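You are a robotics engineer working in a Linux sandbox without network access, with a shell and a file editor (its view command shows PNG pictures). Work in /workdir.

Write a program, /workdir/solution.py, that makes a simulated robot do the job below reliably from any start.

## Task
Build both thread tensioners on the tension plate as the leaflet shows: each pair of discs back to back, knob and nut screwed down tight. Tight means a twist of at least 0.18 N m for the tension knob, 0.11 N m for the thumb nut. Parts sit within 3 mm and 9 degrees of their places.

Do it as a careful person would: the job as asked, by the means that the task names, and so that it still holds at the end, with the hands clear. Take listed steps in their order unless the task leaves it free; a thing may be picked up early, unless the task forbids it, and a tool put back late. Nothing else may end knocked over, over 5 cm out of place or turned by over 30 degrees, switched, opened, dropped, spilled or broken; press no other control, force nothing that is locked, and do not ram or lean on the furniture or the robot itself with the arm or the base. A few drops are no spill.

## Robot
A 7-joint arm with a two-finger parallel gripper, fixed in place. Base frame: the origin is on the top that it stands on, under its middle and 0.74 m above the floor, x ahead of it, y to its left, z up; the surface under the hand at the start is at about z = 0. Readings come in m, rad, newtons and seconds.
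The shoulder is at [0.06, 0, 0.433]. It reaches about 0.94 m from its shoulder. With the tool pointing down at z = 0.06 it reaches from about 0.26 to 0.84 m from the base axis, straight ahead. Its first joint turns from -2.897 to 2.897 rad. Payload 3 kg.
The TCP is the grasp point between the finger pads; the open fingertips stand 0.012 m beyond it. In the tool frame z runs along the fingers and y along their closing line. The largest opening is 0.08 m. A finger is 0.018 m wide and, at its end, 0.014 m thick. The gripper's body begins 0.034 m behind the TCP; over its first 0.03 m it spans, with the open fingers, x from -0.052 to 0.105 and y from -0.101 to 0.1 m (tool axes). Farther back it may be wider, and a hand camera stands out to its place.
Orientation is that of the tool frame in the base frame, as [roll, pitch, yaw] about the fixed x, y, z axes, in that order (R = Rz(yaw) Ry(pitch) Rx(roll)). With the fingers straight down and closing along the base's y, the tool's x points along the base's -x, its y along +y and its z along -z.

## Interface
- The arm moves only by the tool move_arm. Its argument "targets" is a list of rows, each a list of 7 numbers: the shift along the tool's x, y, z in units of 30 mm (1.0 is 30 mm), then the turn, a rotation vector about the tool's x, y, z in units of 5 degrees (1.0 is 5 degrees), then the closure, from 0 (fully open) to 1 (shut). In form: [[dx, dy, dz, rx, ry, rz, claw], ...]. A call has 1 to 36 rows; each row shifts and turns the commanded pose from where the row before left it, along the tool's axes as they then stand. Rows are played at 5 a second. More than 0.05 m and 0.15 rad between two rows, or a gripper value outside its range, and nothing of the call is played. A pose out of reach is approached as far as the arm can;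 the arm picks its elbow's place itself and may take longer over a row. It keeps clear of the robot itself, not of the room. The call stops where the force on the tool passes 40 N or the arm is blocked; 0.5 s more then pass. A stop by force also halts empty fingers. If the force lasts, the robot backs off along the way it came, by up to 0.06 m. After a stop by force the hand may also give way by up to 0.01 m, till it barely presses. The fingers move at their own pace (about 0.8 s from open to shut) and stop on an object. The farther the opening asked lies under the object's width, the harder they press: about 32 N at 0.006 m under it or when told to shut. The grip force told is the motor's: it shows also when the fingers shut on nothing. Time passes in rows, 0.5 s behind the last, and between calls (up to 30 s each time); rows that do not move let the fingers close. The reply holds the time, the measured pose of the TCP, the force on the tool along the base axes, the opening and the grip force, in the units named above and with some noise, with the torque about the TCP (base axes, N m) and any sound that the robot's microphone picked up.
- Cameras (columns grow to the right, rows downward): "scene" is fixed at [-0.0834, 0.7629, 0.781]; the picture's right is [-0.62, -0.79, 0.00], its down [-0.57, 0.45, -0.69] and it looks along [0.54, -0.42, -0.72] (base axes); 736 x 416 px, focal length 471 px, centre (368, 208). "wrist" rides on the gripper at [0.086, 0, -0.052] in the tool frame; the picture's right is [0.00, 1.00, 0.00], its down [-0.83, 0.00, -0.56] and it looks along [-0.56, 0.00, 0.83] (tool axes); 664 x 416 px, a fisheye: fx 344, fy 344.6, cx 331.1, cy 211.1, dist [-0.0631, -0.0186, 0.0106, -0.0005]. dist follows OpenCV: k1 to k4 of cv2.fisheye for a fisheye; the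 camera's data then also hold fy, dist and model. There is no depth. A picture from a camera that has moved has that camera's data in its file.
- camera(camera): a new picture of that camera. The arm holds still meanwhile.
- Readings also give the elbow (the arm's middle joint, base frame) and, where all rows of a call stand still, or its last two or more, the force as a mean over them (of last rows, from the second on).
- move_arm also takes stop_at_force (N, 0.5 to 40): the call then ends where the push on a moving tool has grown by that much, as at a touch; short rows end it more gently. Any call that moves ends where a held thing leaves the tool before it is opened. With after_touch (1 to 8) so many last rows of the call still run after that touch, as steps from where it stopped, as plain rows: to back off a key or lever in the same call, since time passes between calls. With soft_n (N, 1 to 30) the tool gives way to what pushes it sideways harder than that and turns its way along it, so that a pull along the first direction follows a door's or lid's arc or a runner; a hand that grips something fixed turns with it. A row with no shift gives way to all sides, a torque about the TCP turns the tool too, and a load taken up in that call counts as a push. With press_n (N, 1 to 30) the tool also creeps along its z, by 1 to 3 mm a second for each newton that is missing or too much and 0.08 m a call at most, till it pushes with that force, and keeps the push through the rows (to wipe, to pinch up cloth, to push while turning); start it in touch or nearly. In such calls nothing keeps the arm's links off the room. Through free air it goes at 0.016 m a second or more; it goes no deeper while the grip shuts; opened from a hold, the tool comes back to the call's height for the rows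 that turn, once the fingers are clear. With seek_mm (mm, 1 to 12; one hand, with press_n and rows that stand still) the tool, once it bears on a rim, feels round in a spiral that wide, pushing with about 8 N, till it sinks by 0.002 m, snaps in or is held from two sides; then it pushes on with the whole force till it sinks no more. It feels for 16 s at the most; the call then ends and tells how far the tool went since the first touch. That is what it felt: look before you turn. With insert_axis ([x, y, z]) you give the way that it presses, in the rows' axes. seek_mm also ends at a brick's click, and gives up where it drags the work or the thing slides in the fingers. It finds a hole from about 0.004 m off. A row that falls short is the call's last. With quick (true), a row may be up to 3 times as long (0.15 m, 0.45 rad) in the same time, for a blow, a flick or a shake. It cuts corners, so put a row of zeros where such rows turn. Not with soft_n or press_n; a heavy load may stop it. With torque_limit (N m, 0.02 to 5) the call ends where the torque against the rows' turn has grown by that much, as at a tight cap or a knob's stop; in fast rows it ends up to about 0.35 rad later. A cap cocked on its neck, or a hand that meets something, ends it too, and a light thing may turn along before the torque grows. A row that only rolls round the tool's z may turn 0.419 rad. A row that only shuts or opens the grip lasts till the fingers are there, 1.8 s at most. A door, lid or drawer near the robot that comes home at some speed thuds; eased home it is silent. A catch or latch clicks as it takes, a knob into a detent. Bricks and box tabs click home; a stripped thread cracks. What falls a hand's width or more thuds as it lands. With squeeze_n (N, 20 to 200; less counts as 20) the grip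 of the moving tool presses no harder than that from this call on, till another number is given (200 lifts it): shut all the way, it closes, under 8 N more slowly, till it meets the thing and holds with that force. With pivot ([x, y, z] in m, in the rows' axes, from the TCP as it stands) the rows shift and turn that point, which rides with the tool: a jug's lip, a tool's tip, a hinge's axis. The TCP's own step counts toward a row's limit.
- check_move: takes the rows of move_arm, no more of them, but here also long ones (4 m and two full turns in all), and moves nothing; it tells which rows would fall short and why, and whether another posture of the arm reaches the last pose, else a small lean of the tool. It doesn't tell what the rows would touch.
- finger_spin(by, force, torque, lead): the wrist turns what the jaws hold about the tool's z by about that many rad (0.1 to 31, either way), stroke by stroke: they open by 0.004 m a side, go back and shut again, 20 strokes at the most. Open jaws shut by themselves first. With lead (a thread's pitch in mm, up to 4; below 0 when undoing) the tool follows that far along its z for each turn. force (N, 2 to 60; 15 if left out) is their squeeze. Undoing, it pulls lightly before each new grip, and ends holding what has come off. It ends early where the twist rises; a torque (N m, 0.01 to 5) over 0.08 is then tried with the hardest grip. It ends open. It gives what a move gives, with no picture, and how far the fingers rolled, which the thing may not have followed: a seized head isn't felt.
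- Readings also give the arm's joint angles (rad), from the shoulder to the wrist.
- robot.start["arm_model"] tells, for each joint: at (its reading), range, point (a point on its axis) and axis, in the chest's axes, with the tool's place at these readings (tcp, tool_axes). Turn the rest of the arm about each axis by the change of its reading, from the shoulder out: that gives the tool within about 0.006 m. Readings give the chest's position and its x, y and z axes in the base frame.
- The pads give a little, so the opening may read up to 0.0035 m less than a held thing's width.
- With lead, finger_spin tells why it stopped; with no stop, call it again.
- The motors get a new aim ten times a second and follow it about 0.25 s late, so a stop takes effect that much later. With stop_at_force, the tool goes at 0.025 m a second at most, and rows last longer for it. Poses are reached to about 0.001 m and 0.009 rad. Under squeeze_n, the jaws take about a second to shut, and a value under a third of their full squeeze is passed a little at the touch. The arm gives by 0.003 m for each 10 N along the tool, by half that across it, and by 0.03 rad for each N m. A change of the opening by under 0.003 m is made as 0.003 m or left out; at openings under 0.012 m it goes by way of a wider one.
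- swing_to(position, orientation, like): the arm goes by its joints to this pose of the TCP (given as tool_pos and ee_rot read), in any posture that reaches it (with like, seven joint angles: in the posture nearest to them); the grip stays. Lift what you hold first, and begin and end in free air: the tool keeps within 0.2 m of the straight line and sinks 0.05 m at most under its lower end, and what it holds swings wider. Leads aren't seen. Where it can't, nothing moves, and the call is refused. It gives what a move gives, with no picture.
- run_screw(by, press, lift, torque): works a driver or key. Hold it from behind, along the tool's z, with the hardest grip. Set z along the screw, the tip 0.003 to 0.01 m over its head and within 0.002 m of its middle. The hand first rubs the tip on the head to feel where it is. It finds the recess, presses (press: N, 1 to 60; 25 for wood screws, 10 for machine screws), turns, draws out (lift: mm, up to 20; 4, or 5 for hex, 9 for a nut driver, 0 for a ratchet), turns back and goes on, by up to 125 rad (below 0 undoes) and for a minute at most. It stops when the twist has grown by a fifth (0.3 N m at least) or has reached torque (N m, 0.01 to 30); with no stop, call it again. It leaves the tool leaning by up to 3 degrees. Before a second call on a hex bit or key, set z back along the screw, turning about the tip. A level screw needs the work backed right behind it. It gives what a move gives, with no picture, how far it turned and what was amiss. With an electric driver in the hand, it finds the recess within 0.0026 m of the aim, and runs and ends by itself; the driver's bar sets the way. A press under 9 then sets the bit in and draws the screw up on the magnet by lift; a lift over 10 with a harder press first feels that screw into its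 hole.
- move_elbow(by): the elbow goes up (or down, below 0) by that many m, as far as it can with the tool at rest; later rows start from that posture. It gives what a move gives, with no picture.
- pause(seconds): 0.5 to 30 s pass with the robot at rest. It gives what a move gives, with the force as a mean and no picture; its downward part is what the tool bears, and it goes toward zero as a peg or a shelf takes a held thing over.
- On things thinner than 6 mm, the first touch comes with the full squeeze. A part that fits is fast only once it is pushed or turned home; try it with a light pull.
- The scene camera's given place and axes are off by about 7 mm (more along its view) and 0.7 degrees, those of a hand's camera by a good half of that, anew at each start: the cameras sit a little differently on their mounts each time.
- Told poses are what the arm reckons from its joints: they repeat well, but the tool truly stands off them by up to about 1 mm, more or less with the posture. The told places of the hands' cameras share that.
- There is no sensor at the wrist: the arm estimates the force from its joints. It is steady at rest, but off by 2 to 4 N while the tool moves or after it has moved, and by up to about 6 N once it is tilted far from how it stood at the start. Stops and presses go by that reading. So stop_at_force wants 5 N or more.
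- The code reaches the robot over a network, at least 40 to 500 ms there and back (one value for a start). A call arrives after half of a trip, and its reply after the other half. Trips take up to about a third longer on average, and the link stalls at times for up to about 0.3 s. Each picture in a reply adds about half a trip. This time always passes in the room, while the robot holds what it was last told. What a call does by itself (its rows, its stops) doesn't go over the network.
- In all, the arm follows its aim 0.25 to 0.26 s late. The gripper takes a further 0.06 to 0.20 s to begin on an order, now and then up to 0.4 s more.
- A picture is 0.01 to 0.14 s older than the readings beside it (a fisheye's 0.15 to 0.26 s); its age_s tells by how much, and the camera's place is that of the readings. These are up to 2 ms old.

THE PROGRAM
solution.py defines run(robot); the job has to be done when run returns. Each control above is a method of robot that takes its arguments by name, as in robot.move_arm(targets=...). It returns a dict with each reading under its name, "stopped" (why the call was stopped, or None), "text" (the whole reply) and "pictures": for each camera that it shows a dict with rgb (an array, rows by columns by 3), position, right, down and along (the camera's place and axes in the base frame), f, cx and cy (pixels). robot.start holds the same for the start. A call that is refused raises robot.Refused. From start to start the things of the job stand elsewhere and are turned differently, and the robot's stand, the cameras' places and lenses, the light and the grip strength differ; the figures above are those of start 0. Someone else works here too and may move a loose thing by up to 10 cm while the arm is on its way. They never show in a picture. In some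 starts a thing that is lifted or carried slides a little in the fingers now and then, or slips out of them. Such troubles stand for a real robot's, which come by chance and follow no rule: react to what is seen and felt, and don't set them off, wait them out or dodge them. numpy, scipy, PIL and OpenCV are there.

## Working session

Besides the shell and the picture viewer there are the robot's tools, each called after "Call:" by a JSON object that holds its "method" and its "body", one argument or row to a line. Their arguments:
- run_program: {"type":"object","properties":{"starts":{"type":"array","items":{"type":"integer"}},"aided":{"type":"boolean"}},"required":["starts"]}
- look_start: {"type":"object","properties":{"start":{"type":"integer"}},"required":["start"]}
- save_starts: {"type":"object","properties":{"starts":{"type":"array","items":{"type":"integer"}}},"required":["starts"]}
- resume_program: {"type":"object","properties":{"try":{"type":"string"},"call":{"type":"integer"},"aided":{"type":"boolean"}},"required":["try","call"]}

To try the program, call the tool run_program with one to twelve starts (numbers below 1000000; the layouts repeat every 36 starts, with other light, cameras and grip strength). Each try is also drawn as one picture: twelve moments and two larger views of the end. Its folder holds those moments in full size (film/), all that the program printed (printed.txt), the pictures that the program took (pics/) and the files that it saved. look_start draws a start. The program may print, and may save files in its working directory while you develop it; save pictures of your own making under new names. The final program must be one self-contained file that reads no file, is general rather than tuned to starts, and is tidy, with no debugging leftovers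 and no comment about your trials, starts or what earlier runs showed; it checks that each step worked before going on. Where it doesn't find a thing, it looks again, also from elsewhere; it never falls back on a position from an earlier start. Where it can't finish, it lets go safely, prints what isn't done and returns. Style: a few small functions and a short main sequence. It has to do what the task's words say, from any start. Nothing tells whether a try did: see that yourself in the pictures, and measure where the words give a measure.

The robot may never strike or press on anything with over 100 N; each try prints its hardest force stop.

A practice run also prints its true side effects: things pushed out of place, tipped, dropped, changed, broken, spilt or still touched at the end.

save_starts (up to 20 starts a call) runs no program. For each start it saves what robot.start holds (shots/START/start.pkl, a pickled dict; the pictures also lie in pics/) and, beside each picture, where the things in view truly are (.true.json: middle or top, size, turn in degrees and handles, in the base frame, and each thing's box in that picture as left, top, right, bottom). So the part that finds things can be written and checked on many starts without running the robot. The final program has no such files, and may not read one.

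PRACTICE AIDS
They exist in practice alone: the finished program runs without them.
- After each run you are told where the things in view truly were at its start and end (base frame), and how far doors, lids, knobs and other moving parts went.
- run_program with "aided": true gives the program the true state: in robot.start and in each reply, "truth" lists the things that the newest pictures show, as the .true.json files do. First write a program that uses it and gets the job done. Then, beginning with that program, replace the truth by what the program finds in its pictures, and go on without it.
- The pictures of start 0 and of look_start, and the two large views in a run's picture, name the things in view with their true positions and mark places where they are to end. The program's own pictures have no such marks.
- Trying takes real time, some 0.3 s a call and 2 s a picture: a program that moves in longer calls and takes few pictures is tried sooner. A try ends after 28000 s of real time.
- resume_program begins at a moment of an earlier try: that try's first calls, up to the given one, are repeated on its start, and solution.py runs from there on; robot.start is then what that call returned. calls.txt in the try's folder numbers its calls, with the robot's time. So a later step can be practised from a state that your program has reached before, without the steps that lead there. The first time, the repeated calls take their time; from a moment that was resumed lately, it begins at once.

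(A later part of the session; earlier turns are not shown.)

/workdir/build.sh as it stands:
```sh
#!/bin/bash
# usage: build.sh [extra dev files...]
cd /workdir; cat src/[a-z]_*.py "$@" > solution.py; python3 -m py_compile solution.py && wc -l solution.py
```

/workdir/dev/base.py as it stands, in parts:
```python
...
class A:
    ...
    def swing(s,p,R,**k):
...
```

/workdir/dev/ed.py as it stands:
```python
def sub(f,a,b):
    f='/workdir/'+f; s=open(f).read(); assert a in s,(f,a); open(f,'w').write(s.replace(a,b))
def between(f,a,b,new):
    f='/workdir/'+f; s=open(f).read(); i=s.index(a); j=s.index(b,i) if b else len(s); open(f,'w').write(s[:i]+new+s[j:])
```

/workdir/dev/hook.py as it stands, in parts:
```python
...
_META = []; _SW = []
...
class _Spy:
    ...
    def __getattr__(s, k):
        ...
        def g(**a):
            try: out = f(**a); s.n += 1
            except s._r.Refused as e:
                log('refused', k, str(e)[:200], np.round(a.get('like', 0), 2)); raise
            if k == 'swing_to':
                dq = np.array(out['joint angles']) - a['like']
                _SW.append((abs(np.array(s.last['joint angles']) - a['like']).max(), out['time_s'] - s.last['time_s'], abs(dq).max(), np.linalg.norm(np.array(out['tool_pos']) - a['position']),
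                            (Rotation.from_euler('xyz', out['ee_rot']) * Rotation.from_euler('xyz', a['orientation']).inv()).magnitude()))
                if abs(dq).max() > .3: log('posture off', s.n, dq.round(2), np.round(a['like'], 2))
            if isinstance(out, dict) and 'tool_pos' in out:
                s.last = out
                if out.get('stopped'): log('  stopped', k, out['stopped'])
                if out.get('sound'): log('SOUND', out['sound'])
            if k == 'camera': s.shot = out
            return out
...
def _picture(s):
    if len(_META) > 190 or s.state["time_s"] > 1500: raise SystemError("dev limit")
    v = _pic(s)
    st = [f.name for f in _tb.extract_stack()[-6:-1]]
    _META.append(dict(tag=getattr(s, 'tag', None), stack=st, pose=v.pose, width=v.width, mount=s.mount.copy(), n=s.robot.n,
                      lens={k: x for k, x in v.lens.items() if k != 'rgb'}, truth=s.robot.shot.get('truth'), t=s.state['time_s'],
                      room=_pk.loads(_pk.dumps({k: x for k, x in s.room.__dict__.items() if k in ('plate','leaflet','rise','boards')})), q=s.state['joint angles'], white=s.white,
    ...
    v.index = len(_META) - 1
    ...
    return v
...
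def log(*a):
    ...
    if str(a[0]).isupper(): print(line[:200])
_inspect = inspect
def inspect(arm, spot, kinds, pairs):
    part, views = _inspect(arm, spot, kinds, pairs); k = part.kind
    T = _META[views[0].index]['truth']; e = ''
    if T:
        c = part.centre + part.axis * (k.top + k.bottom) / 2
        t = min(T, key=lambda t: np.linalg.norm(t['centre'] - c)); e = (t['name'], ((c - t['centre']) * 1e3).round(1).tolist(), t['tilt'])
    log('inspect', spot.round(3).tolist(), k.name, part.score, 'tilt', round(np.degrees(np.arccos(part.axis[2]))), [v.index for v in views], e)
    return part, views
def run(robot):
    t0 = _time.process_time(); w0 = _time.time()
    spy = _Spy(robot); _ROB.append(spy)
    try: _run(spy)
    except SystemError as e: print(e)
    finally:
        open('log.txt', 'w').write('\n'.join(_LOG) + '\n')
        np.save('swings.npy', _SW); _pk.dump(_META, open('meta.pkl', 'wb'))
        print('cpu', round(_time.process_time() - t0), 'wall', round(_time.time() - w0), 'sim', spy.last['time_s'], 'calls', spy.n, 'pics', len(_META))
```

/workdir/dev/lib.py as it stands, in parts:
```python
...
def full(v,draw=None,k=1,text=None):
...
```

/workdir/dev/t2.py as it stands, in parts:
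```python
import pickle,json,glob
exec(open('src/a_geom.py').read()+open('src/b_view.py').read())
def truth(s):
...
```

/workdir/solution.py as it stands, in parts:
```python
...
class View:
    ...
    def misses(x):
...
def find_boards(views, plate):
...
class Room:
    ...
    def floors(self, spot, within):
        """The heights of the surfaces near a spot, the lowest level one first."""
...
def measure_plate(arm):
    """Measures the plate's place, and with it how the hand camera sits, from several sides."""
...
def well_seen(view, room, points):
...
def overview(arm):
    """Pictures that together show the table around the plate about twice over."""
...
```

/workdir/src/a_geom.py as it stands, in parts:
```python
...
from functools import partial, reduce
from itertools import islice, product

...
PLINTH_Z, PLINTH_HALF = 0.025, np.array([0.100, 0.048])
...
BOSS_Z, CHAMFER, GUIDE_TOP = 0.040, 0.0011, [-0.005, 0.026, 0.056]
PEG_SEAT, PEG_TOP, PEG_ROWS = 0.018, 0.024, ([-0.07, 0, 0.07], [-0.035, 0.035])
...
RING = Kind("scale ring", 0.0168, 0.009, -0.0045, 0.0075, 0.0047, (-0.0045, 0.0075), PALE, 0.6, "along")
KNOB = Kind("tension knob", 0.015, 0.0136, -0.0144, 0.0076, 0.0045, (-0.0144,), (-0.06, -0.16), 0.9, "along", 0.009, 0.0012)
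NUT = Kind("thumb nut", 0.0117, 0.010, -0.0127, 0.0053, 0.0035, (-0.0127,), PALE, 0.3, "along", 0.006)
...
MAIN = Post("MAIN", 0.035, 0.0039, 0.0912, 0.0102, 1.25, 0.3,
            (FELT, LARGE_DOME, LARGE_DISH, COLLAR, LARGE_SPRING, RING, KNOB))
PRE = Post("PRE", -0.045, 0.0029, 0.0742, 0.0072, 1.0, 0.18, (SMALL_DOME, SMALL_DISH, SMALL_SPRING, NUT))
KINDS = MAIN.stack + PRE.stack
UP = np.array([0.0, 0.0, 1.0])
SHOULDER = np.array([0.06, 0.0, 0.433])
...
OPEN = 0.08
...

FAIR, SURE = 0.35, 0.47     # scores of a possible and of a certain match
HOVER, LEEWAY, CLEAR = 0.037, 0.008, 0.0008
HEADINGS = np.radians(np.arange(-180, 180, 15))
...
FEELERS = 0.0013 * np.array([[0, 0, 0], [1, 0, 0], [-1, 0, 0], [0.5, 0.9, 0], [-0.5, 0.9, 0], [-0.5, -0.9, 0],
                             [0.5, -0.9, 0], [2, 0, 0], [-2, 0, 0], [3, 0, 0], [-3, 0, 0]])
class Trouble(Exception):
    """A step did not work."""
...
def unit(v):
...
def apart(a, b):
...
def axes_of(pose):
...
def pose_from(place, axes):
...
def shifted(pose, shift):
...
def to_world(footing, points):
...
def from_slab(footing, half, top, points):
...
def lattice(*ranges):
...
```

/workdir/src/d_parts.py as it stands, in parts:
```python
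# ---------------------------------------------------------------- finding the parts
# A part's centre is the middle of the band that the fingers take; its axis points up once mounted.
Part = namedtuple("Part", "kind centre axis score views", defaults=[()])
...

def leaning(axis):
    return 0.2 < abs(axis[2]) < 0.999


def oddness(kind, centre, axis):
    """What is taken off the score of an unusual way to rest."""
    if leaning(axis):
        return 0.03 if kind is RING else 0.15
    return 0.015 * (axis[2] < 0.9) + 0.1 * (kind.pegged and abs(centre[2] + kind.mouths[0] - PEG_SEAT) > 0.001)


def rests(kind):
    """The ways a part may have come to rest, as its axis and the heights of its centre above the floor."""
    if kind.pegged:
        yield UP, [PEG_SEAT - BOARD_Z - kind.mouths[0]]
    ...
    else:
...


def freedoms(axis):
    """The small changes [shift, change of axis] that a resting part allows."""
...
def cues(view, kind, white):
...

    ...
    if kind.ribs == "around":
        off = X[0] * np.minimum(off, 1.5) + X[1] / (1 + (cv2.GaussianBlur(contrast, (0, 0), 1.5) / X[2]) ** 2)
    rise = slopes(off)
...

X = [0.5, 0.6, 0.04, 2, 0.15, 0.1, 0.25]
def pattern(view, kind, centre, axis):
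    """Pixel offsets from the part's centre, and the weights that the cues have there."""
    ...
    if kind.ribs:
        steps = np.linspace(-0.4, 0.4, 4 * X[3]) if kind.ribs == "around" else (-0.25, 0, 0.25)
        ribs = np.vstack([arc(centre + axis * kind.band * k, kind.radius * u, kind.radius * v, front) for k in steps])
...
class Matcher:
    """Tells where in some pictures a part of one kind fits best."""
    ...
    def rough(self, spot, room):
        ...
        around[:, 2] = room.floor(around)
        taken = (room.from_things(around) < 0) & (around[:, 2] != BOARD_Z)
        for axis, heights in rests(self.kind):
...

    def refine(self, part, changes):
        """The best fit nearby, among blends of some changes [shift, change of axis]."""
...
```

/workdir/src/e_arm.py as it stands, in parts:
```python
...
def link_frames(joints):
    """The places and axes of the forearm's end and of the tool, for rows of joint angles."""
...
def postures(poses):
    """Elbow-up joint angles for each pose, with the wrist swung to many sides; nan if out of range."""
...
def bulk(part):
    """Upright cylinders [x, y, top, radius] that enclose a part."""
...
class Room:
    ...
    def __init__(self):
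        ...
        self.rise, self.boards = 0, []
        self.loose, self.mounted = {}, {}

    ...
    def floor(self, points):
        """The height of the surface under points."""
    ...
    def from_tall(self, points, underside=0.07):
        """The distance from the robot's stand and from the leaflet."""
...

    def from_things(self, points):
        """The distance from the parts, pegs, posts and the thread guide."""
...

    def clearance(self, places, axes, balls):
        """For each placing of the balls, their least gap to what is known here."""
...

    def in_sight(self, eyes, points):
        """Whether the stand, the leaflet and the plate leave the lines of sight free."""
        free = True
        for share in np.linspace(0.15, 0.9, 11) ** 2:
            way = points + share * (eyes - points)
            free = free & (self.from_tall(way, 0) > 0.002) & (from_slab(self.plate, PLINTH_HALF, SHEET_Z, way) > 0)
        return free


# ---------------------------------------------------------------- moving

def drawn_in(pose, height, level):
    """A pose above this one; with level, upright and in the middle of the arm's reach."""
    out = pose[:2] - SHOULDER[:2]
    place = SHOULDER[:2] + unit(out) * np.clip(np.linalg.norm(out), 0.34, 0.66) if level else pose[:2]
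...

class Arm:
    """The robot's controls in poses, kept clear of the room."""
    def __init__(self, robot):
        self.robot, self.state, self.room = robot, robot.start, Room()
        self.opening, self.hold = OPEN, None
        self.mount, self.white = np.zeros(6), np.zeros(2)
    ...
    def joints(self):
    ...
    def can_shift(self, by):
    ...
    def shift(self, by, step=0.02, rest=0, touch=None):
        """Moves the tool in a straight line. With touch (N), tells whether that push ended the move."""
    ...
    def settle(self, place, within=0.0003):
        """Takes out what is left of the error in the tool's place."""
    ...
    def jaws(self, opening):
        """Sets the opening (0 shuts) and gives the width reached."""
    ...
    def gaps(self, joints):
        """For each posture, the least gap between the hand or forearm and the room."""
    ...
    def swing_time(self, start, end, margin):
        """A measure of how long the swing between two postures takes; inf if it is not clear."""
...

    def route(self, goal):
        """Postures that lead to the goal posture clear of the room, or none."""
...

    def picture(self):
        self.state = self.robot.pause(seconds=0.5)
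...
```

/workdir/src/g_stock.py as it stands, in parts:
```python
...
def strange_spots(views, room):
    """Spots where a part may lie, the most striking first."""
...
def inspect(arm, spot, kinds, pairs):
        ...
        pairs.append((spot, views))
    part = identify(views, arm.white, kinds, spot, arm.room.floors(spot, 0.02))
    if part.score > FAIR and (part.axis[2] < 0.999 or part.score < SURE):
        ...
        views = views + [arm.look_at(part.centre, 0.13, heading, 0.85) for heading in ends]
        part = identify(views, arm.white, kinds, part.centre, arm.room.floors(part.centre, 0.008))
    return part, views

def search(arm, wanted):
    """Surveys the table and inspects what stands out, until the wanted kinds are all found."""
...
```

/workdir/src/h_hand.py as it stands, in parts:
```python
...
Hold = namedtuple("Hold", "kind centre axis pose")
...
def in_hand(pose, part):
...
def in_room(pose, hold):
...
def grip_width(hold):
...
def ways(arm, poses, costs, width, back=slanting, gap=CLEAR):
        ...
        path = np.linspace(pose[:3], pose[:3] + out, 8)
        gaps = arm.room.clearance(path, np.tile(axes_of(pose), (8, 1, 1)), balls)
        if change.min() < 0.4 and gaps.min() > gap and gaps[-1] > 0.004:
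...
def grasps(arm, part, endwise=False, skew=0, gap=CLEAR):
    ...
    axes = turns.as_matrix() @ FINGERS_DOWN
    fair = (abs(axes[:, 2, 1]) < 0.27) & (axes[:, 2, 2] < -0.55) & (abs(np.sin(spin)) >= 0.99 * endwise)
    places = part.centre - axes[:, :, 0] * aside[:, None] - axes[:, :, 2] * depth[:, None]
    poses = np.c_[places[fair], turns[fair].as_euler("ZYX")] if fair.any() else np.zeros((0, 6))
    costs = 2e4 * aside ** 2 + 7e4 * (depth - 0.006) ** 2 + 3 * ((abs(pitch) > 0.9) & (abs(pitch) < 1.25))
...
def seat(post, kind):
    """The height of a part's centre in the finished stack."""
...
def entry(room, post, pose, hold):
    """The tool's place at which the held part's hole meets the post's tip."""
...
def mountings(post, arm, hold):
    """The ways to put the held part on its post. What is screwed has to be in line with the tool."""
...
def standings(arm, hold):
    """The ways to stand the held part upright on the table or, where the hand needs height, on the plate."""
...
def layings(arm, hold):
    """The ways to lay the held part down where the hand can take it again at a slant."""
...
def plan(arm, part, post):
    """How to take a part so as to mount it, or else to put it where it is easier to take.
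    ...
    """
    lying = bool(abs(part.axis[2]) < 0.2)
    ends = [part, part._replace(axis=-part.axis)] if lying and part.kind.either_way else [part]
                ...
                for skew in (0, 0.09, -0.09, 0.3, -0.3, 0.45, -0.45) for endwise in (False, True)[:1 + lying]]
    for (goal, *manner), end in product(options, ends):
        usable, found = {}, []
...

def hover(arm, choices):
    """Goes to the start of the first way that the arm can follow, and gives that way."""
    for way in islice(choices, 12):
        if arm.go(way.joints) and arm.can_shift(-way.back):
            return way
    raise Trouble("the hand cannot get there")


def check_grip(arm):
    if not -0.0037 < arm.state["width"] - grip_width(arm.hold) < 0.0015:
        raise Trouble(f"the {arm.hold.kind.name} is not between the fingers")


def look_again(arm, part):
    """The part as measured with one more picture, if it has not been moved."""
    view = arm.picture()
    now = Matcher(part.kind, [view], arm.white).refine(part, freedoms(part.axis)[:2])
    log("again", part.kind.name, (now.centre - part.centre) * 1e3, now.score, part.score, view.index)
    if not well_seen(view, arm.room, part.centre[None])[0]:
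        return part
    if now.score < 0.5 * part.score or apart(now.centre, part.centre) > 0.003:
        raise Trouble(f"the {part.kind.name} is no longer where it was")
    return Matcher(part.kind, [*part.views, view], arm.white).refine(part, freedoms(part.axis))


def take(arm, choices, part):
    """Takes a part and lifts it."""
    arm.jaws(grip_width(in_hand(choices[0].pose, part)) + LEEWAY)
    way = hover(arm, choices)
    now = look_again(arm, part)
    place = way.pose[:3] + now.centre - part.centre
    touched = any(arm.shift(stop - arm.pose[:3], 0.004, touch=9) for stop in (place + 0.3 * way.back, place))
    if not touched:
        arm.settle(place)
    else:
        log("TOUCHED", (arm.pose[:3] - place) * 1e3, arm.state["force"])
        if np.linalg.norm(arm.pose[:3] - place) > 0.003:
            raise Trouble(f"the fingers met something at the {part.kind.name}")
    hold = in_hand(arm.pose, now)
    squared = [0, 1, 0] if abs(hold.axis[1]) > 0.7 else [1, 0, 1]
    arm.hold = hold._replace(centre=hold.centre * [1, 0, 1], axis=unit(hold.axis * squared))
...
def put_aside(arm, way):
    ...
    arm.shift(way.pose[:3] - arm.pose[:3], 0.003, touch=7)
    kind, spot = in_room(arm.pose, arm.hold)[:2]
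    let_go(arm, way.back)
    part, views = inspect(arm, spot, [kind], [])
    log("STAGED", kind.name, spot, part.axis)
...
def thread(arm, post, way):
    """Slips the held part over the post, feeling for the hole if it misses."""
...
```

View /workdir/v/a.png

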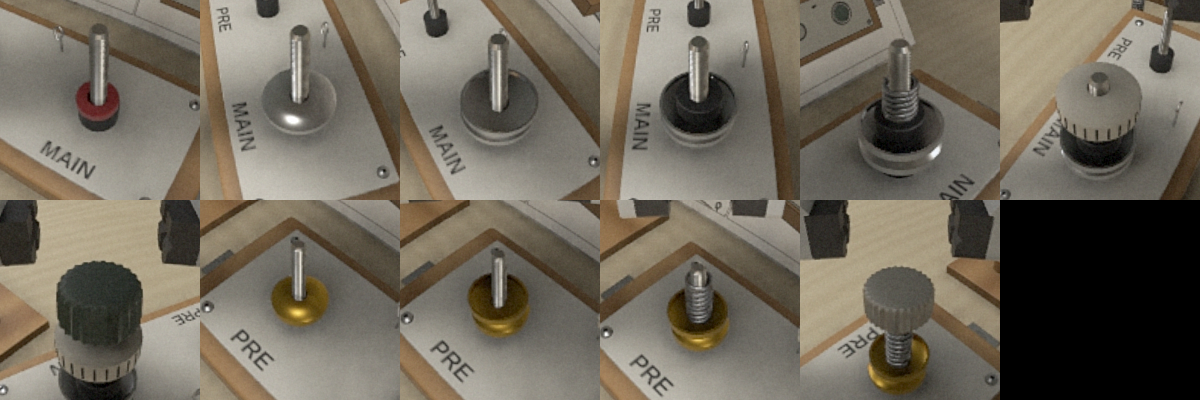

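```bash
cd /workdir && python3 - <<'E'
import sys; sys.path.insert(0,'dev')
from ed import *
f='src/d_parts.py'
sub(f,'X[0] * np.minimum(off, 1.5) + X[1] / (1 + (cv2.GaussianBlur(contrast, (0, 0), 1.5) / X[2]) ** 2)','0.5 * np.minimum(off, 1.5) + 0.6 / (1 + (cv2.GaussianBlur(contrast, (0, 0), 1.5) / 0.04) ** 2)')
sub(f,'X = [0.5, 0.6, 0.04, 2, 0.15, 0.1, 0.25]\n','\n')
sub(f,'X[6]','0.25'); sub(f,'X[4]','0.15'); sub(f,'X[5]','0.1'); sub(f,'4 * X[3]','8')
between(f,'def oddness','def rests','''def oddness(kind, centre, axis):
    """What is taken off the score of an unusual way to rest. A lying nut mirrors the table and gets a bonus."""
    if leaning(axis):
        return 0.03 if kind is RING else 0.15
    if kind is NUT and lying(axis):
        return -0.06
    return 0.015 * (axis[2] < 0.9) + 0.1 * (kind.pegged and abs(centre[2] + kind.mouths[0] - PEG_SEAT) > 0.001)


''')
sub(f,'''def leaning(axis):
    return 0.2 < abs(axis[2]) < 0.999
''','''def lying(axis):
    return bool(abs(axis[2]) < 0.2)


def leaning(axis):
    return abs(axis[2]) < 0.999 and not lying(axis)
''')
sub(f,'(room.from_things(around) < 0) &','(room.from_things(around) < 0.002) &')
sub('src/a_geom.py','FAIR, SURE = 0.35, 0.47','FAIR, SURE = 0.31, 0.44')

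f='src/e_arm.py'
between(f,'    def from_things','    def clearance','''    def uprights(self):
        """Cylinders [x, y, top, radius] for the thread guide and the posts with all that is on them."""
        rows = [[*to_world(self.plate, GUIDE_TOP), 0.006]] + [bulk(part) for part in self.mounted.values()]
        for post in (MAIN, PRE):
            rows += [[*self.tip(post), post.radius - 0.001], [*self.tip(post)[:2], BOSS_Z, post.boss_radius]]
        return np.vstack(rows)

    def from_things(self, points):
        """The distance from the parts, pegs, posts and the thread guide."""
        if self.plate is None:
            return points[..., 2]
        things = [self.uprights()] + [bulk(part) for part in self.loose.values()]
        things += [[*peg, 0.006] for board in self.boards for peg in to_world(board, lattice(*PEG_ROWS, [PEG_TOP]))]
        distance = np.full(points.shape[:-1], 1.0)
        low = points[..., 2] < 0.16
        px, py, pz = points[low].T
        distance[low] = reduce(np.minimum, (np.maximum(np.sqrt((px - x) ** 2 + (py - y) ** 2) - radius, pz - top)
                                            for x, y, top, radius in np.vstack(things)))
        return distance

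''')
between(f,'    def in_sight','# ------------------------------------------------------------'+'---- moving','''    def in_sight(self, eyes, points):
        """Whether the stand, the leaflet and the plate with its posts leave the lines of sight free."""
        free, rays = True, eyes - points
        for share in np.linspace(0.15, 0.9, 11) ** 2:
            way = points + share * rays
            free = free & (self.from_tall(way, 0) > 0.002) & (from_slab(self.plate, PLINTH_HALF, PLINTH_Z, way) > 0)
        (px, py, pz), (dx, dy, dz) = np.moveaxis(points, -1, 0), np.moveaxis(rays + 1e-9, -1, 0)
        for x, y, top, radius in self.uprights():
            share = np.clip(((x - px) * dx + (y - py) * dy) / (dx * dx + dy * dy), 0, np.maximum((top - pz) / dz, 0))
            free &= np.hypot(px + share * dx - x, py + share * dy - y) > radius + 0.002
        return free


''')
between(f,'def drawn_in','class Arm','''def refuges(joints):
    """Postures back along the tool and above it, some of them upright and in the middle of the arm's reach."""
    (place,), (axes,) = link_frames(joints[None])[1]
    pose, out = pose_from(place, axes), place[:2] - SHOULDER[:2]
    middle = SHOULDER[:2] + unit(out) * np.clip(np.linalg.norm(out), 0.34, 0.66)
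    poses = [shifted(pose, -0.08 * axes[:, 2]), shifted(pose, 0.07 * np.r_[unit(middle - place[:2]), 1])]
    for height in np.unique(np.maximum([0.14, 0.22, 0.34], place[2])):
        poses += [np.r_[place[:2], height, pose[3:]], np.r_[middle, height, pose[3], 0, 0]]
    return [choices[np.nanargmin(abs(choices - joints).sum(1))]
            for choices in postures(np.array(poses)) if not np.isnan(choices).all()]


''')
between(f,'    def route','    def picture','''    def swing(self, joints):
        """Swings to a posture, or shifts there if the robot will not swing; tells whether it could."""
        (place,), (axes,) = link_frames(joints[None])[1]
        try:
            self.state = self.robot.swing_to(position=place.tolist(), like=joints.tolist(),
                                             orientation=Rotation.from_matrix(axes).as_euler("xyz").tolist())
        except self.robot.Refused:
            if abs(axes - axes_of(self.pose)).max() > 0.02 or not self.can_shift(place - self.pose[:3]):
                return False
            self.shift(place - self.pose[:3], 0.015)
        if self.state["stopped"]:
            raise Trouble(self.state["stopped"])
        return True

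    def go(self, goal):
        """Goes to a posture clear of the room, by a detour if need be; tells whether there was a way."""
        stops, at = [self.joints, goal], 0
        now, then = self.gaps(np.array(stops))
        margin = min(0.015, now - 0.003, max(then - 0.003, 0))
        if np.isfinite(self.swing_time(*stops, margin)) and self.swing(goal):
            return True
        stops += refuges(self.joints) + refuges(goal)
        times = np.array([[self.swing_time(a, b, margin) if i < j else np.inf for j, b in enumerate(stops)]
                          for i, a in enumerate(stops)])
        while at != 1:
            onward = shortest_path(times, directed=False, indices=1, return_predecessors=True)[1][at]
            if onward < 0:
                return False
            if self.swing(stops[onward]):
                at = onward
            else:
                times[at, onward] = times[onward, at] = np.inf
        return True

''')
sub(f,'self.loose, self.mounted = {}, {}','self.loose, self.mounted, self.last_seen = {}, {}, {}')
sub(f,'self.opening, self.hold = OPEN, None','self.opening, self.hold, self.way = OPEN, None, None')

f='src/g_stock.py'
between(f,'def search',None,'''def sift(arm, spots, wanted, patience):
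    """Inspects the spots in turn, until the wanted kinds are found or so many spots have shown nothing sure."""
    room, pairs = arm.room, []
    while patience:
        sure = [part for part in room.loose.values() if part.score > SURE] + list(room.mounted.values())
        for part in sure:
            spots = spots[apart(spots, part.centre) > part.kind.radius + 0.009]
        kinds = [kind for kind in KINDS if all(kind is not part.kind for part in sure)]
        if not len(spots) or not set(wanted) & set(kinds):
            return
        patience -= 1
        with suppress(Trouble):
            part = inspect(arm, spots[0], kinds, pairs)
            rivals = [other for other in room.loose.values() if other.kind is part.kind
                      or apart(other.centre, part.centre) < 0.8 * max(other.kind.radius, part.kind.radius)]
            if part.score > max([FAIR] + [other.score for other in rivals]):
                for other in rivals:
                    del room.loose[other.kind]
                room.loose[part.kind] = part
                patience += part.score > SURE
        spots = spots[apart(spots, spots[0]) > 0.015]


def search(arm, wanted):
    """Looks for the wanted kinds where they were last seen, then surveys the table ever more patiently."""
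    room = arm.room
    sift(arm, np.reshape([room.last_seen[kind] for kind in wanted if kind in room.last_seen], (-1, 3)), wanted, 1)
    for patience in (5, 10, 25):
        if all(kind in room.loose for kind in wanted):
            return
        views = overview(arm)
        room.boards = find_boards(views, room.plate)
        sift(arm, strange_spots(views, room), wanted, patience)


''')
sub(f,'arm.room.floors(spot, 0.02)','arm.room'); sub(f,'arm.room.floors(part.centre, 0.008)','arm.room')
sub(f,'    return part, views\n','    return part._replace(views=views)\n')

f='src/h_hand.py'
sub(f,'''(abs(np.sin(spin)) >= 0.99 * endwise)
''','''(abs(np.sin(spin)) >= 0.99 * endwise)
    fair &= abs(aside) + depth < 0.017 - 4 * part.kind.taper
''')
between(f,'    lying = bool(','    for (goal, *manner)','''    down = lying(part.axis)
    ends = [part, part._replace(axis=-part.axis)] if down and part.kind.either_way else [part]
    options = [(partial(mountings, post),)] * bool(post) + [(standings,)] * down
    options += [(layings if down else standings, endwise, skew, gap) for gap in (CLEAR, -CLEAR)
                for skew in (0, 0.09, -0.09, 0.3, -0.3, 0.45, -0.45) for endwise in (False, True)[:1 + down]]
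''')
between(f,'def hover',None,'''def hover(arm, choices):
    """Goes to the start of the first way that the arm can follow, and gives that way."""
    for way in islice(choices, 12):
        if arm.go(way.joints) and arm.can_shift(-way.back):
            arm.way = way
            return way
    raise Trouble("the hand cannot get there")


def back_out(arm, step=0.015, touch=None):
    """Leaves by the way that the hand came; tells whether something held it back."""
    way = arm.way
    held_back = way is not None and arm.shift(way.pose[:3] + way.back - arm.pose[:3], step, touch=touch)
    if not held_back:
        arm.way = None
    return held_back


def holding(arm):
    return arm.hold and arm.opening == 0 and -0.0037 < arm.state["width"] - grip_width(arm.hold) < 0.0015


def check_grip(arm):
    if not holding(arm):
        raise Trouble(f"the {arm.hold.kind.name} is not between the fingers")


def let_go(arm):
    arm.room.last_seen[arm.hold.kind] = in_room(arm.pose, arm.hold).centre
    arm.jaws(max(grip_width(arm.hold), arm.state["width"] * (arm.opening == 0)) + LEEWAY)
    arm.hold = None
    back_out(arm)


def look_again(arm, part):
    """The part as measured with one more picture, if it has not been moved."""
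    view = arm.picture()
    if not well_seen(view, arm.room, part.centre + part.kind.radius * lattice([-0.5, 0.5], [-0.5, 0.5], [0])).all():
        return part
    now = Matcher(part.kind, [view], arm.white).refine(part, freedoms(part.axis)[:2])
    if now.score < 0.45 * part.score or apart(now.centre, part.centre) > 0.003:
        raise Trouble(f"the {part.kind.name} is no longer where it was")
    return Matcher(part.kind, [*part.views, view], arm.white).refine(part, freedoms(part.axis))


def take(arm, choices, part):
    """Takes a part and lifts it."""
    arm.jaws(grip_width(in_hand(choices[0].pose, part)) + LEEWAY)
    way = hover(arm, choices)
    now = look_again(arm, part)
    arm.way = way._replace(pose=shifted(way.pose, now.centre - part.centre))
    place = arm.way.pose[:3]
    if not any(arm.shift(stop - arm.pose[:3], 0.004, touch=9) for stop in (place + 0.3 * way.back, place)):
        arm.settle(place)
    if np.linalg.norm(arm.pose[:3] - place) > 0.003:
        raise Trouble(f"the fingers met something at the {part.kind.name}")
    hold = in_hand(arm.pose, now)
    squared = [0, 1, 0] if abs(hold.axis[1]) > 0.7 else [1, 0, 1]
    arm.hold = hold._replace(centre=hold.centre * [1, 0, 1], axis=unit(hold.axis * squared))
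    arm.jaws(0)
    check_grip(arm)
    if back_out(arm, 0.005, touch=15):
        let_go(arm)
        raise Trouble(f"the {part.kind.name} did not come up")
    check_grip(arm)


def put_aside(arm, choices):
    """Puts the held part down and measures it there."""
    kind, way = arm.hold.kind, hover(arm, choices)
    arm.shift(way.pose[:3] - arm.pose[:3], 0.003, touch=7)
    let_go(arm)
    search(arm, [kind])


def slip_on(arm, post):
    """Slips the held part over the post, feeling for the hole if it misses."""
    tip = entry(arm.room, post, arm.pose, arm.hold)
    for offset in to_world([0, 0, arm.pose[3]], FEELERS):
        arm.settle(tip + offset + 0.002 * UP)
        blocked = arm.shift(-0.009 * UP, 0.0015, touch=7)
        check_grip(arm)
        if not blocked:
            arm.shift(np.r_[(tip + offset)[:2], arm.way.pose[2]] - arm.pose[:3], 0.004, touch=10)
            return
        arm.shift((tip[2] + 0.002 - arm.pose[2]) * UP)
    raise Trouble(f"the {arm.hold.kind.name} does not go over the post")


def set_on(arm, post):
    """Sets the held knob or nut on the post's tip."""
    arm.settle(entry(arm.room, post, arm.pose, arm.hold) + 0.002 * UP)
    if not arm.shift(-0.008 * UP, 0.001, touch=7):
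        raise Trouble(f"the {arm.hold.kind.name} did not meet the post")


def feel_on_post(arm, post, kind):
    """Shuts the fingers where a part would be if it had fallen onto its post."""
    hold = Hold(kind, 0.006 * UP, -UP, None)
    arm.jaws(grip_width(hold) + LEEWAY)
    way = hover(arm, mountings(post, arm, hold))
    arm.shift(way.pose[:3] + (0.003 if kind.hub else -0.002) * UP - arm.pose[:3], 0.004, touch=9)
    arm.hold = hold
    arm.jaws(0)


def tighten(arm, post):
    for _ in range(5):
        arm.state = arm.robot.finger_spin(by=25, force=15, lead=post.lead, torque=post.torque)
        arm.opening = arm.state["width"]
        if "torque" in (arm.state["stopped"] or ""):
            return
    raise Trouble(f"the {arm.hold.kind.name} does not get tight")


def check_seat(arm, part):
    """Looks whether a screwed part has come down to its seat."""
    shifts = lattice(*[[-0.0007, 0, 0.0007]] * 2, np.arange(-0.004, 0.01, 0.0005))
    scores = Matcher(part.kind, [arm.picture()], arm.white).scores(part.centre + shifts, UP)
    if scores.max() < FAIR or shifts[scores.argmax(), 2] > 0.0025:
        raise Trouble(f"the {part.kind.name} is not down on its seat")


def finish(arm, post):
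    """Leaves the held part on its post, screwed down tight if it has a thread."""
    kind, room = arm.hold.kind, arm.room
    part = Part(kind, np.r_[room.tip(post)[:2], seat(post, kind)], UP, 1)
    check_grip(arm)
    if kind.hub:
        tighten(arm, post)
    let_go(arm)
    if kind.hub:
        check_seat(arm, part)
    room.mounted[kind] = part


def advance(arm, post, kind, mount):
    """Brings a part one step nearer to its place; without mount, only to where it is easy to take."""
    room = arm.room
    if kind in room.last_seen and apart(room.last_seen[kind], room.tip(post)) < 0.007:
        feel_on_post(arm, post, kind)
        if holding(arm):
            return finish(arm, post)
        let_go(arm)
        del room.last_seen[kind]
    search(arm, [kind])
    if kind not in room.loose:
        raise Trouble(f"the {kind.name} is not to be seen")
    part = room.loose.pop(kind)
    room.last_seen[kind] = part.centre
    covers = any(apart(other.centre, part.centre) < other.kind.radius + kind.radius for other in room.loose.values())
    choices, end, goal = plan(arm, part, None if covers and not mount else post)
    if goal in (standings, layings):
        take(arm, choices, end)
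        put_aside(arm, goal(arm, arm.hold))
    elif mount:
        take(arm, choices, end)
        hover(arm, goal(arm, arm.hold))
        (set_on if kind.hub else slip_on)(arm, post)
        finish(arm, post)
    else:
        room.loose[kind] = part


def recover(arm):
    """Puts down what is still held and gets the hand clear."""
    if holding(arm):
        with suppress(Trouble):
            back_out(arm)
            put_aside(arm, chain(standings(arm, arm.hold), layings(arm, arm.hold)))
    if holding(arm):
        arm.shift(-arm.pose[2] * UP, 0.015, touch=7)
    if arm.hold:
        let_go(arm)
    back_out(arm)


def attempt(arm, post, kind, mount=True):
    """Tries to advance a part; tells whether it is now in its place."""
    try:
        advance(arm, post, kind, mount)
    except (Trouble, arm.robot.Refused) as trouble:
        print(f"Setback with the {kind.name}: {trouble}")
        with suppress(Trouble, arm.robot.Refused):
            recover(arm)
    return kind in arm.room.mounted


def run(robot):
    arm = Arm(robot)
    try:
        arm.shift(max(0.38 - arm.pose[2], 0) * UP)
        measure_plate(arm)
        search(arm, KINDS)
        for post, kind in ((MAIN, RING), (MAIN, KNOB), (PRE, NUT)):
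            attempt(arm, post, kind, mount=False)
        for post in (MAIN, PRE):
            for kind in post.stack:
                if not any(attempt(arm, post, kind) for _ in range(TRIES)):
                    break
        arm.shift(max(0.22 - arm.pose[2], 0) * UP)
    except (Trouble, robot.Refused) as trouble:
        print(f"Giving up: {trouble}")
    missing = [kind.name for kind in KINDS if kind not in arm.room.mounted]
    print(f"Not done: {', '.join(missing)}." if missing else "Both tensioners are built and tight.")
''')
sub('src/a_geom.py','import islice, product','import chain, islice, product')
sub('src/a_geom.py','HOVER, LEEWAY, CLEAR = 0.037, 0.008, 0.0008','HOVER, LEEWAY, CLEAR, TRIES = 0.037, 0.008, 0.0008, 8')

f='dev/hook.py'
between(f,'_inspect = inspect','def run(robot)','''_inspect = inspect
def inspect(arm, spot, kinds, pairs):
    part = _inspect(arm, spot, kinds, pairs); k = part.kind; views = part.views
    T = _META[views[-1].index]['truth']; e = ''
    if T:
        c = part.centre + part.axis * (k.top + k.bottom) / 2
        t = min(T, key=lambda t: np.linalg.norm(t['centre'] - c)); e = (t['name'], ((c - t['centre']) * 1e3).round(1).tolist(), t['tilt'])
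    log('inspect', spot.round(3).tolist(), k.name, part.score, 'tilt', round(np.degrees(np.arccos(part.axis[2]))), [v.index for v in views], e)
    return part
def _wrap(name, before=None, after=None):
    f = globals()[name]
    def g(*a, **k):
        if before: before(*a)
        try: out = f(*a, **k)
        except Trouble as t:
            if name == 'advance': log('trouble', t)
            raise
        if after: after(out, *a)
        return out
    globals()[name] = g
_wrap('advance', lambda arm, post, kind, mount: log('advance', kind.name, mount))
_wrap('overview', lambda arm: log('overview'))
_wrap('plan', None, lambda out, *a: log('plan', getattr(out[2], '__name__', 'mount'), out[1].centre * 1e3, out[1].axis))
_wrap('look_again', None, lambda out, arm, part: log('again', (out.centre - part.centre) * 1e3, out.score, part.score, 'unseen' * (out is part), len(_META) - 1))
_wrap('take', None, lambda out, arm, *a: (log('hold', arm.hold.centre * 1e3, arm.hold.axis, arm.state["width"], arm.state["grasp_force"], arm.hold.pose), _EXTRA and arm.picture()))
_wrap('put_aside', lambda arm, c: log('ASIDE', arm.hold.kind.name))
for _n in ('slip_on', 'set_on'):
    _wrap(_n, lambda arm, post: (_EXTRA and arm.picture(), setattr(arm, 'tip', entry(arm.room, post, arm.pose, arm.hold))))
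_EXTRA = True
_shift = Arm.shift
def _shift2(s, by, step=0.02, rest=0, touch=None):
    out = _shift(s, by, step, rest, touch); who = _sys._getframe(1).f_code.co_name
    if touch and who in ('slip_on', 'set_on'): log('POKE' if out and who == 'slip_on' else 'poke', s.hold.kind.name, (s.pose[:3] - s.tip) @ Rotation.from_euler('z', s.pose[3]).as_matrix() * 1e3, s.state['width'])
    elif out and s.way: log('touch', who, (s.pose[:3] - s.way.pose[:3]) * 1e3)
    return out
Arm.shift = _shift2
''')
sub(f,"if out.get('stopped'): log('  stopped', k, out['stopped'])","if out.get('stopped') and 'as was asked' not in out['stopped']: log('  stopped', k, out['stopped'])\n                if k == 'finger_spin': log('spin', out['tool_pos'][2], out.get('fingers rolled'))")
sub(f,'> 190 or s.state["time_s"] > 1500','> 220 or s.state["time_s"] > 1900')
E
grep -n "pegs\|floors" src/*.py; ./build.sh dev/hook.py; python3 -m pyflakes solution.py 2>&1 | head; grep -n "sound\|Sound" -r runs/017_start0/printed.txt | head -3
```

```text
src/e_arm.py:104:        """The distance from the parts, pegs, posts and the thread guide."""
1473 solution.py
python3.13: No module named pyflakes
```

```bash
cd /workdir && python3 - <<'E'
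import sys; sys.path.insert(0,'dev')
from ed import *
f='src/h_hand.py'
sub(f,'''    arm.room.last_seen[arm.hold.kind] = in_room(arm.pose, arm.hold).centre
''','''    kind, spot = in_room(arm.pose, arm.hold)[:2]
    arm.room.last_seen[kind] = np.r_[spot[:2], arm.room.floor(spot) + 0.01]
''')
sub(f,'''    if holding(arm):
        arm.shift(-arm''','''    if arm.opening == 0 and arm.state["width"] > 0.002:
        arm.shift(-arm''')
between(f,'def attempt',None,'''def handle(arm, post, kind, mount=True):
    """Mounts a part or only makes it easy to take, trying anew after a setback; tells whether that worked."""
    for _ in range(TRIES if mount else 2):
        try:
            advance(arm, post, kind, mount)
            if kind in arm.room.mounted or not mount:
                return True
        except (Trouble, arm.robot.Refused) as trouble:
            print(f"Setback with the {kind.name}: {trouble}")
            with suppress(Trouble, arm.robot.Refused):
                recover(arm)
    return False


def run(robot):
    arm = Arm(robot)
    try:
        arm.shift(max(0.38 - arm.pose[2], 0) * UP)
        measure_plate(arm)
        search(arm, KINDS)
        for post, kind in ((MAIN, RING), (MAIN, KNOB), (PRE, NUT)):
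            handle(arm, post, kind, mount=False)
        for post in (MAIN, PRE):
            for kind in post.stack:
                if not handle(arm, post, kind):
                    break
        arm.shift(max(0.22 - arm.pose[2], 0) * UP)
    except (Trouble, robot.Refused) as trouble:
        print(f"Giving up: {trouble}")
    missing = [kind.name for kind in KINDS if kind not in arm.room.mounted]
    print(f"Not done: {', '.join(missing)}." if missing else "Both tensioners are built and tight.")
''')
E
./build.sh dev/hook.py; cat > dev/names.py <<'E'
import ast,builtins,sys
src=open('/workdir/solution.py').read(); t=ast.parse(src)
defs={n.id for n in ast.walk(t) if isinstance(n,ast.Name) and not isinstance(n.ctx,ast.Load)}|{n.name for n in ast.walk(t) if isinstance(n,(ast.FunctionDef,ast.ClassDef,ast.ExceptHandler))}|{n.arg for n in ast.walk(t) if isinstance(n,ast.arg)}|{(n.asname or n.name) for n in ast.walk(t) if isinstance(n,ast.alias)}
used={n.id for n in ast.walk(t) if isinstance(n,ast.Name) and isinstance(n.ctx,ast.Load)}; attrs={n.attr for n in ast.walk(t) if isinstance(n,ast.Attribute)}
print('undefined',used-defs-set(dir(builtins))); print('unused',defs-used-attrs); print('long',[i+1 for i,l in enumerate(src.split('\n')) if len(l)>125][:30])
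E
python3 dev/names.py
```

```text
1477 solution.py
undefined set()
unused {None, '_', 'null_space', 'ndimage', '__getattr__', '__init__'}
long [1115, 1401, 1402, 1418, 1419, 1420, 1424, 1425, 1430, 1431, 1439, 1440, 1456, 1457, 1465, 1477]
```

Call:
{"method": "run_program", "body": {
  "starts": [18,1,19,5,13,29],
  "aided": true
}}

```text
start 18: the program ran to its end; ended at 1470 s after 791 calls; force stops 0; side effects: none; picture: runs/018_start18/film.png
truly, at the start (base frame, m): felt washer middle [0.231, -0.135, 0.021], turned -107.0 degrees; large tension disc middle [0.271, -0.004, 0.017], turned -107.0 degrees; large tension disc middle [0.237, 0.43, 0.021], turned -97.0 degrees; pressure collar middle [0.184, -0.049, 0.023], turned -107.0 degrees; large coil spring middle [0.295, 0.449, 0.016], turned 15.0 degrees; scale ring middle [0.395, -0.058, 0.006], turned -14.0 degrees; small tension disc middle [0.315, 0.49, 0.017], turned -97.0 degrees; small tension disc middle [0.205, 0.017, 0.021], turned -107.0 degrees; small coil spring middle [0.401, 0.515, 0.012], turned -158.0 degrees; tension knob middle [0.157, 0.17, 0.011], turned -18.0 degrees; thumb nut middle [0.195, 0.351, 0.009], turned -28.0 degrees; peg board middle [0.28, 0.494, 0.012], turned -97.0 degrees
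truly, at the end (base frame, m): large tension disc middle [0.285, 0.19, 0.044], turned -77.0 degrees; large tension disc middle [0.285, 0.19, 0.05], turned 98.0 degrees; pressure collar middle [0.285, 0.19, 0.054], turned -77.0 degrees; scale ring middle [0.285, 0.19, 0.08], turned 61.0 degrees; small tension disc middle [0.285, 0.27, 0.039], turned -52.0 degrees; small tension disc middle [0.286, 0.27, 0.045], turned -75.0 degrees; small coil spring middle [0.285, 0.271, 0.056], turned 173.0 degrees; tension knob middle [0.285, 0.19, 0.097], turned -7.0 degrees; thumb nut middle [0.285, 0.27, 0.077], turned -19.0 degrees; leaflet middle [0.503, 0.226, 0.133], turned -85.0 degrees; peg board middle [0.28, 0.494, 0.012], turned -97.0 degrees; peg board middle [0.218, -0.059, 0.012], turned -107.0 degrees
 270    540 ASIDE tension knob
Setback with the felt washer: the hand cannot get there
Setback with the tension knob: the tension knob is no longer where it was
Both tensioners are built and tight.
cpu 169 wall 1769 sim 1470.0 calls 714 pics 130

start 1: the program ran to its end; ended at 1216 s after 723 calls; force stops 0; side effects: none; picture: runs/018_start1/film.png
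truly, at the start (base frame, m): felt washer middle [0.071, -0.301, 0.021], turned -144.0 degrees; large tension disc middle [0.183, -0.22, 0.017], turned -144.0 degrees; large tension disc middle [0.525, -0.295, 0.021], turned 179.0 degrees; pressure collar middle [0.086, -0.204, 0.023], turned -144.0 degrees; large coil spring middle [0.507, -0.18, 0.008], turned -4.0 degrees; scale ring middle [0.125, -0.384, 0.006], turned 110.0 degrees; small tension disc middle [0.593, -0.366, 0.017], turned 179.0 degrees; small tension disc middle [0.142, -0.163, 0.021], turned -144.0 degrees; small coil spring middle [0.431, -0.235, 0.012], turned -92.0 degrees; tension knob middle [0.076, -0.497, 0.011], turned -28.0 degrees; thumb nut middle [0.709, -0.319, 0.012], turned -112.0 degrees; peg board middle [0.593, -0.331, 0.012], turned 179.0 degrees; leaflet middle [0.428, -0.569, 0.133], turned -171.0 degrees
truly, at the end (base frame, m): large tension disc middle [0.29, -0.285, 0.044], turned -159.0 degrees; large tension disc middle [0.29, -0.284, 0.05], turned 134.0 degrees; pressure collar middle [0.29, -0.285, 0.054], turned -115.0 degrees; scale ring middle [0.29, -0.286, 0.08], turned 155.0 degrees; small tension disc middle [0.37, -0.284, 0.039], turned -121.0 degrees; small tension disc middle [0.37, -0.285, 0.045], turned -128.0 degrees; small coil spring middle [0.37, -0.286, 0.056], turned -92.0 degrees; tension knob middle [0.29, -0.285, 0.097], turned -2.0 degrees; thumb nut middle [0.37, -0.285, 0.077], turned -136.0 degrees; leaflet middle [0.428, -0.569, 0.133], turned -171.0 degrees; peg board middle [0.593, -0.331, 0.012], turned 179.0 degrees; peg board middle [0.106, -0.232, 0.012], turned -144.0 degrees
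 158    241 ASIDE thumb nut
 632    951 ASIDE thumb nut
 678   1023 ASIDE thumb nut
Both tensioners are built and tight.
cpu 164 wall 1598 sim 1215.8 calls 723 pics 149

start 19: the program ran to its end; ended at 1524 s after 922 calls; force stops 1, the hardest at 40 N; side effects: none; picture: runs/018_start19/film.png
truly, at the start (base frame, m): felt washer middle [0.354, -0.179, 0.021], turned -120.0 degrees; large tension disc middle [0.422, -0.059, 0.017], turned -120.0 degrees; large tension disc middle [0.571, 0.315, 0.021], turned -127.0 degrees; pressure collar middle [0.327, -0.085, 0.023], turned -120.0 degrees; large coil spring middle [0.775, 0.41, 0.008], turned -177.0 degrees; scale ring middle [0.421, -0.161, 0.006], turned -106.0 degrees; small tension disc middle [0.668, 0.328, 0.017], turned -127.0 degrees; small tension disc middle [0.361, -0.025, 0.021], turned -120.0 degrees; small coil spring middle [0.56, 0.193, 0.006], turned 35.0 degrees; tension knob middle [0.271, 0.085, 0.011], turned 138.0 degrees; thumb nut middle [0.711, 0.117, 0.009], turned -122.0 degrees; peg board middle [0.64, 0.349, 0.012], turned -127.0 degrees
truly, at the end (base frame, m): large tension disc middle [0.477, 0.075, 0.044], turned -105.0 degrees; large tension disc middle [0.478, 0.074, 0.05], turned -157.0 degrees; pressure collar middle [0.478, 0.074, 0.054], turned -90.0 degrees; large coil spring middle [0.478, 0.074, 0.066], turned -28.0 degrees; scale ring middle [0.478, 0.074, 0.08], turned -61.0 degrees; small tension disc middle [0.533, 0.131, 0.039], turned -82.0 degrees; small tension disc middle [0.533, 0.131, 0.045], turned -75.0 degrees; small coil spring middle [0.565, 0.189, 0.007], turned 40.0 degrees; tension knob middle [0.477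, 0.074, 0.097], turned 89.0 degrees; thumb nut middle [0.711, 0.117, 0.009], turned -122.0 degrees; peg board middle [0.64, 0.349, 0.012], turned -127.0 degrees; leaflet middle [0.607, -0.183, 0.133], turned -133.0 degrees; peg board middle [0.357, -0.102, 0.012], turned -120.0 degrees
Setback with the small spring: the fingers met something at the small spring
Setback with the small spring: the fingers met something at the small spring
Setback with the small spring: stopped in row 1: the force on the tool passed its limit at 40 N (the readings are from after the stop); the commanded pose is now the measured one
 457    753 ASIDE small spring
dev limit
cpu 231 wall 1865 sim 1523.9 calls 922 pics 221

start 5: the program ran to its end; ended at 1026 s after 536 calls; force stops 0; side effects: none; picture: runs/018_start5/film.png
truly, at the start (base frame, m): felt washer middle [0.229, -0.099, 0.021], turned -148.0 degrees; large tension disc middle [0.346, -0.025, 0.017], turned -148.0 degrees; large tension disc middle [0.573, 0.335, 0.021], turned -144.0 degrees; pressure collar middle [0.25, -0.003, 0.023], turned -148.0 degrees; large coil spring middle [0.809, 0.32, 0.008], turned -31.0 degrees; scale ring middle [0.335, -0.075, 0.012], turned -79.0 degrees; small tension disc middle [0.67, 0.319, 0.017], turned -144.0 degrees; small tension disc middle [0.309, 0.034, 0.021], turned -148.0 degrees; small coil spring middle [0.79, 0.226, 0.012], turned 53.0 degrees; tension knob middle [0.328, -0.263, 0.011], turned 79.0 degrees; thumb nut middle [0.511, 0.202, 0.009], turned 112.0 degrees; leaflet middle [0.624, -0.167, 0.133], turned -136.0 degrees; peg board middle [0.269, -0.032, 0.012], turned -148.0 degrees
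truly, at the end (base frame, m): large tension disc middle [0.477, 0.075, 0.044], turned -148.0 degrees; large tension disc middle [0.478, 0.074, 0.05], turned -174.0 degrees; pressure collar middle [0.478, 0.074, 0.054], turned -116.0 degrees; scale ring middle [0.478, 0.074, 0.08], turned -19.0 degrees; small tension disc middle [0.534, 0.13, 0.039], turned -100.0 degrees; small tension disc middle [0.533, 0.131, 0.045], turned 167.0 degrees; small coil spring middle [0.534, 0.131, 0.056], turned 9.0 degrees; tension knob middle [0.477, 0.074, 0.097], turned 60.0 degrees; thumb nut middle [0.534, 0.131, 0.077], turned 134.0 degrees; peg board middle [0.65, 0.347, 0.012], turned -144.0 degrees; leaflet middle [0.624, -0.167, 0.133], turned -136.0 degrees; peg board middle [0.27, -0.032, 0.012], turned -148.0 degrees
 469    789 POKE upper small disc [-0.49  0.11 -0.12] 0.0251
 476    796 POKE upper small disc [ 1.07 -0.29  0.58] 0.0251
Both tensioners are built and tight.
cpu 104 wall 1332 sim 1025.8 calls 536 pics 104

start 13: the program ran to its end; ended at 912 s after 465 calls; force stops 0; side effects: none; picture: runs/018_start13/film.png
truly, at the start (base frame, m): felt washer middle [0.259, 0.003, 0.021], turned -163.0 degrees; large tension disc middle [0.391, 0.043, 0.017], turned -163.0 degrees; large tension disc middle [0.546, 0.482, 0.021], turned -152.0 degrees; pressure collar middle [0.305, 0.09, 0.023], turned -163.0 degrees; large coil spring middle [0.646, 0.583, 0.007], turned 28.0 degrees; scale ring middle [0.387, 0.167, 0.006], turned -153.0 degrees; small tension disc middle [0.639, 0.452, 0.017], turned -152.0 degrees; small tension disc middle [0.371, 0.11, 0.021], turned -163.0 degrees; small coil spring middle [0.361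, 0.255, 0.012], turned 147.0 degrees; tension knob middle [0.546, 0.183, 0.011], turned 24.0 degrees; thumb nut middle [0.735, 0.361, 0.009], turned -6.0 degrees
truly, at the end (base frame, m): large tension disc middle [0.477, 0.216, 0.044], turned -163.0 degrees; large tension disc middle [0.477, 0.215, 0.05], turned -167.0 degrees; pressure collar middle [0.478, 0.216, 0.054], turned -178.0 degrees; large coil spring middle [0.646, 0.583, 0.007], turned 28.0 degrees; scale ring middle [0.387, 0.167, 0.006], turned -153.0 degrees; small tension disc middle [0.534, 0.272, 0.039], turned 132.0 degrees; small tension disc middle [0.533, 0.272, 0.045], turned -163.0 degrees; small coil spring middle [0.534, 0.273, 0.056], turned 163.0 degrees; tension knob middle [0.546, 0.183, 0.011], turned 24.0 degrees; thumb nut middle [0.534, 0.272, 0.077], turned 18.0 degrees; peg board middle [0.623, 0.483, 0.012], turned -152.0 degrees; leaflet middle [0.686, 0.017, 0.133], turned -137.0 degrees; peg board middle [0.315, 0.057, 0.012], turned -163.0 degrees
Setback with the large spring: there is no way to take the large spring
Setback with the large spring: there is no way to take the large spring
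Setback with the large spring: there is no way to take the large spring
Setback with the large spring: there is no way to take the large spring
Setback with the large spring: there is no way to take the large spring
Setback with the large spring: there is no way to take the large spring
Setback with the large spring: there is no way to take the large spring
Setback with the large spring: there is no way to take the large spring
Not done: large spring, scale ring, tension knob.
cpu 123 wall 1144 sim 911.5 calls 465 pics 92

start 29: the program ran to its end; ended at 887 s after 506 calls; force stops 0; side effects: none; picture: runs/018_start29/film.png
truly, at the start (base frame, m): felt washer middle [0.286, 0.251, 0.021], turned -172.0 degrees; large tension disc middle [0.423, 0.269, 0.017], turned -172.0 degrees; large tension disc middle [0.685, 0.187, 0.021], turned 175.0 degrees; pressure collar middle [0.345, 0.329, 0.023], turned -172.0 degrees; large coil spring middle [0.656, 0.143, 0.016], turned 117.0 degrees; scale ring middle [0.434, 0.291, 0.021], turned 24.0 degrees; small tension disc middle [0.748, 0.112, 0.017], turned 175.0 degrees; small tension disc middle [0.414, 0.338, 0.021], turned -172.0 degrees; small coil spring middle [0.793, 0.295, 0.012], turned -168.0 degrees; tension knob middle [0.382, 0.097, 0.011], turned 101.0 degrees; thumb nut middle [0.781, 0.153, 0.017], turned -167.0 degrees; leaflet middle [0.47, -0.111, 0.133], turned 170.0 degrees
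truly, at the end (base frame, m): large tension disc middle [0.44, 0.165, 0.044], turned 173.0 degrees; large tension disc middle [0.44, 0.165, 0.05], turned -154.0 degrees; pressure collar middle [0.441, 0.165, 0.054], turned 158.0 degrees; scale ring middle [0.44, 0.165, 0.08], turned 8.0 degrees; small tension disc middle [0.52, 0.165, 0.039], turned -140.0 degrees; small tension disc middle [0.52, 0.165, 0.045], turned -157.0 degrees; small coil spring middle [0.52, 0.165, 0.056], turned -154.0 degrees; tension knob middle [0.44, 0.165, 0.097], turned 93.0 degrees; thumb nut middle [0.52, 0.165, 0.077], turned -114.0 degrees; peg board middle [0.35, 0.295, 0.012], turned -172.0 degrees; leaflet middle [0.47, -0.111, 0.133], turned 170.0 degrees; peg board middle [0.751, 0.147, 0.012], turned 175.0 degrees
 135    215 ASIDE scale ring
Setback with the scale ring: the scale ring is no longer where it was
Both tensioners are built and tight.
cpu 82 wall 1194 sim 887.4 calls 506 pics 93
```

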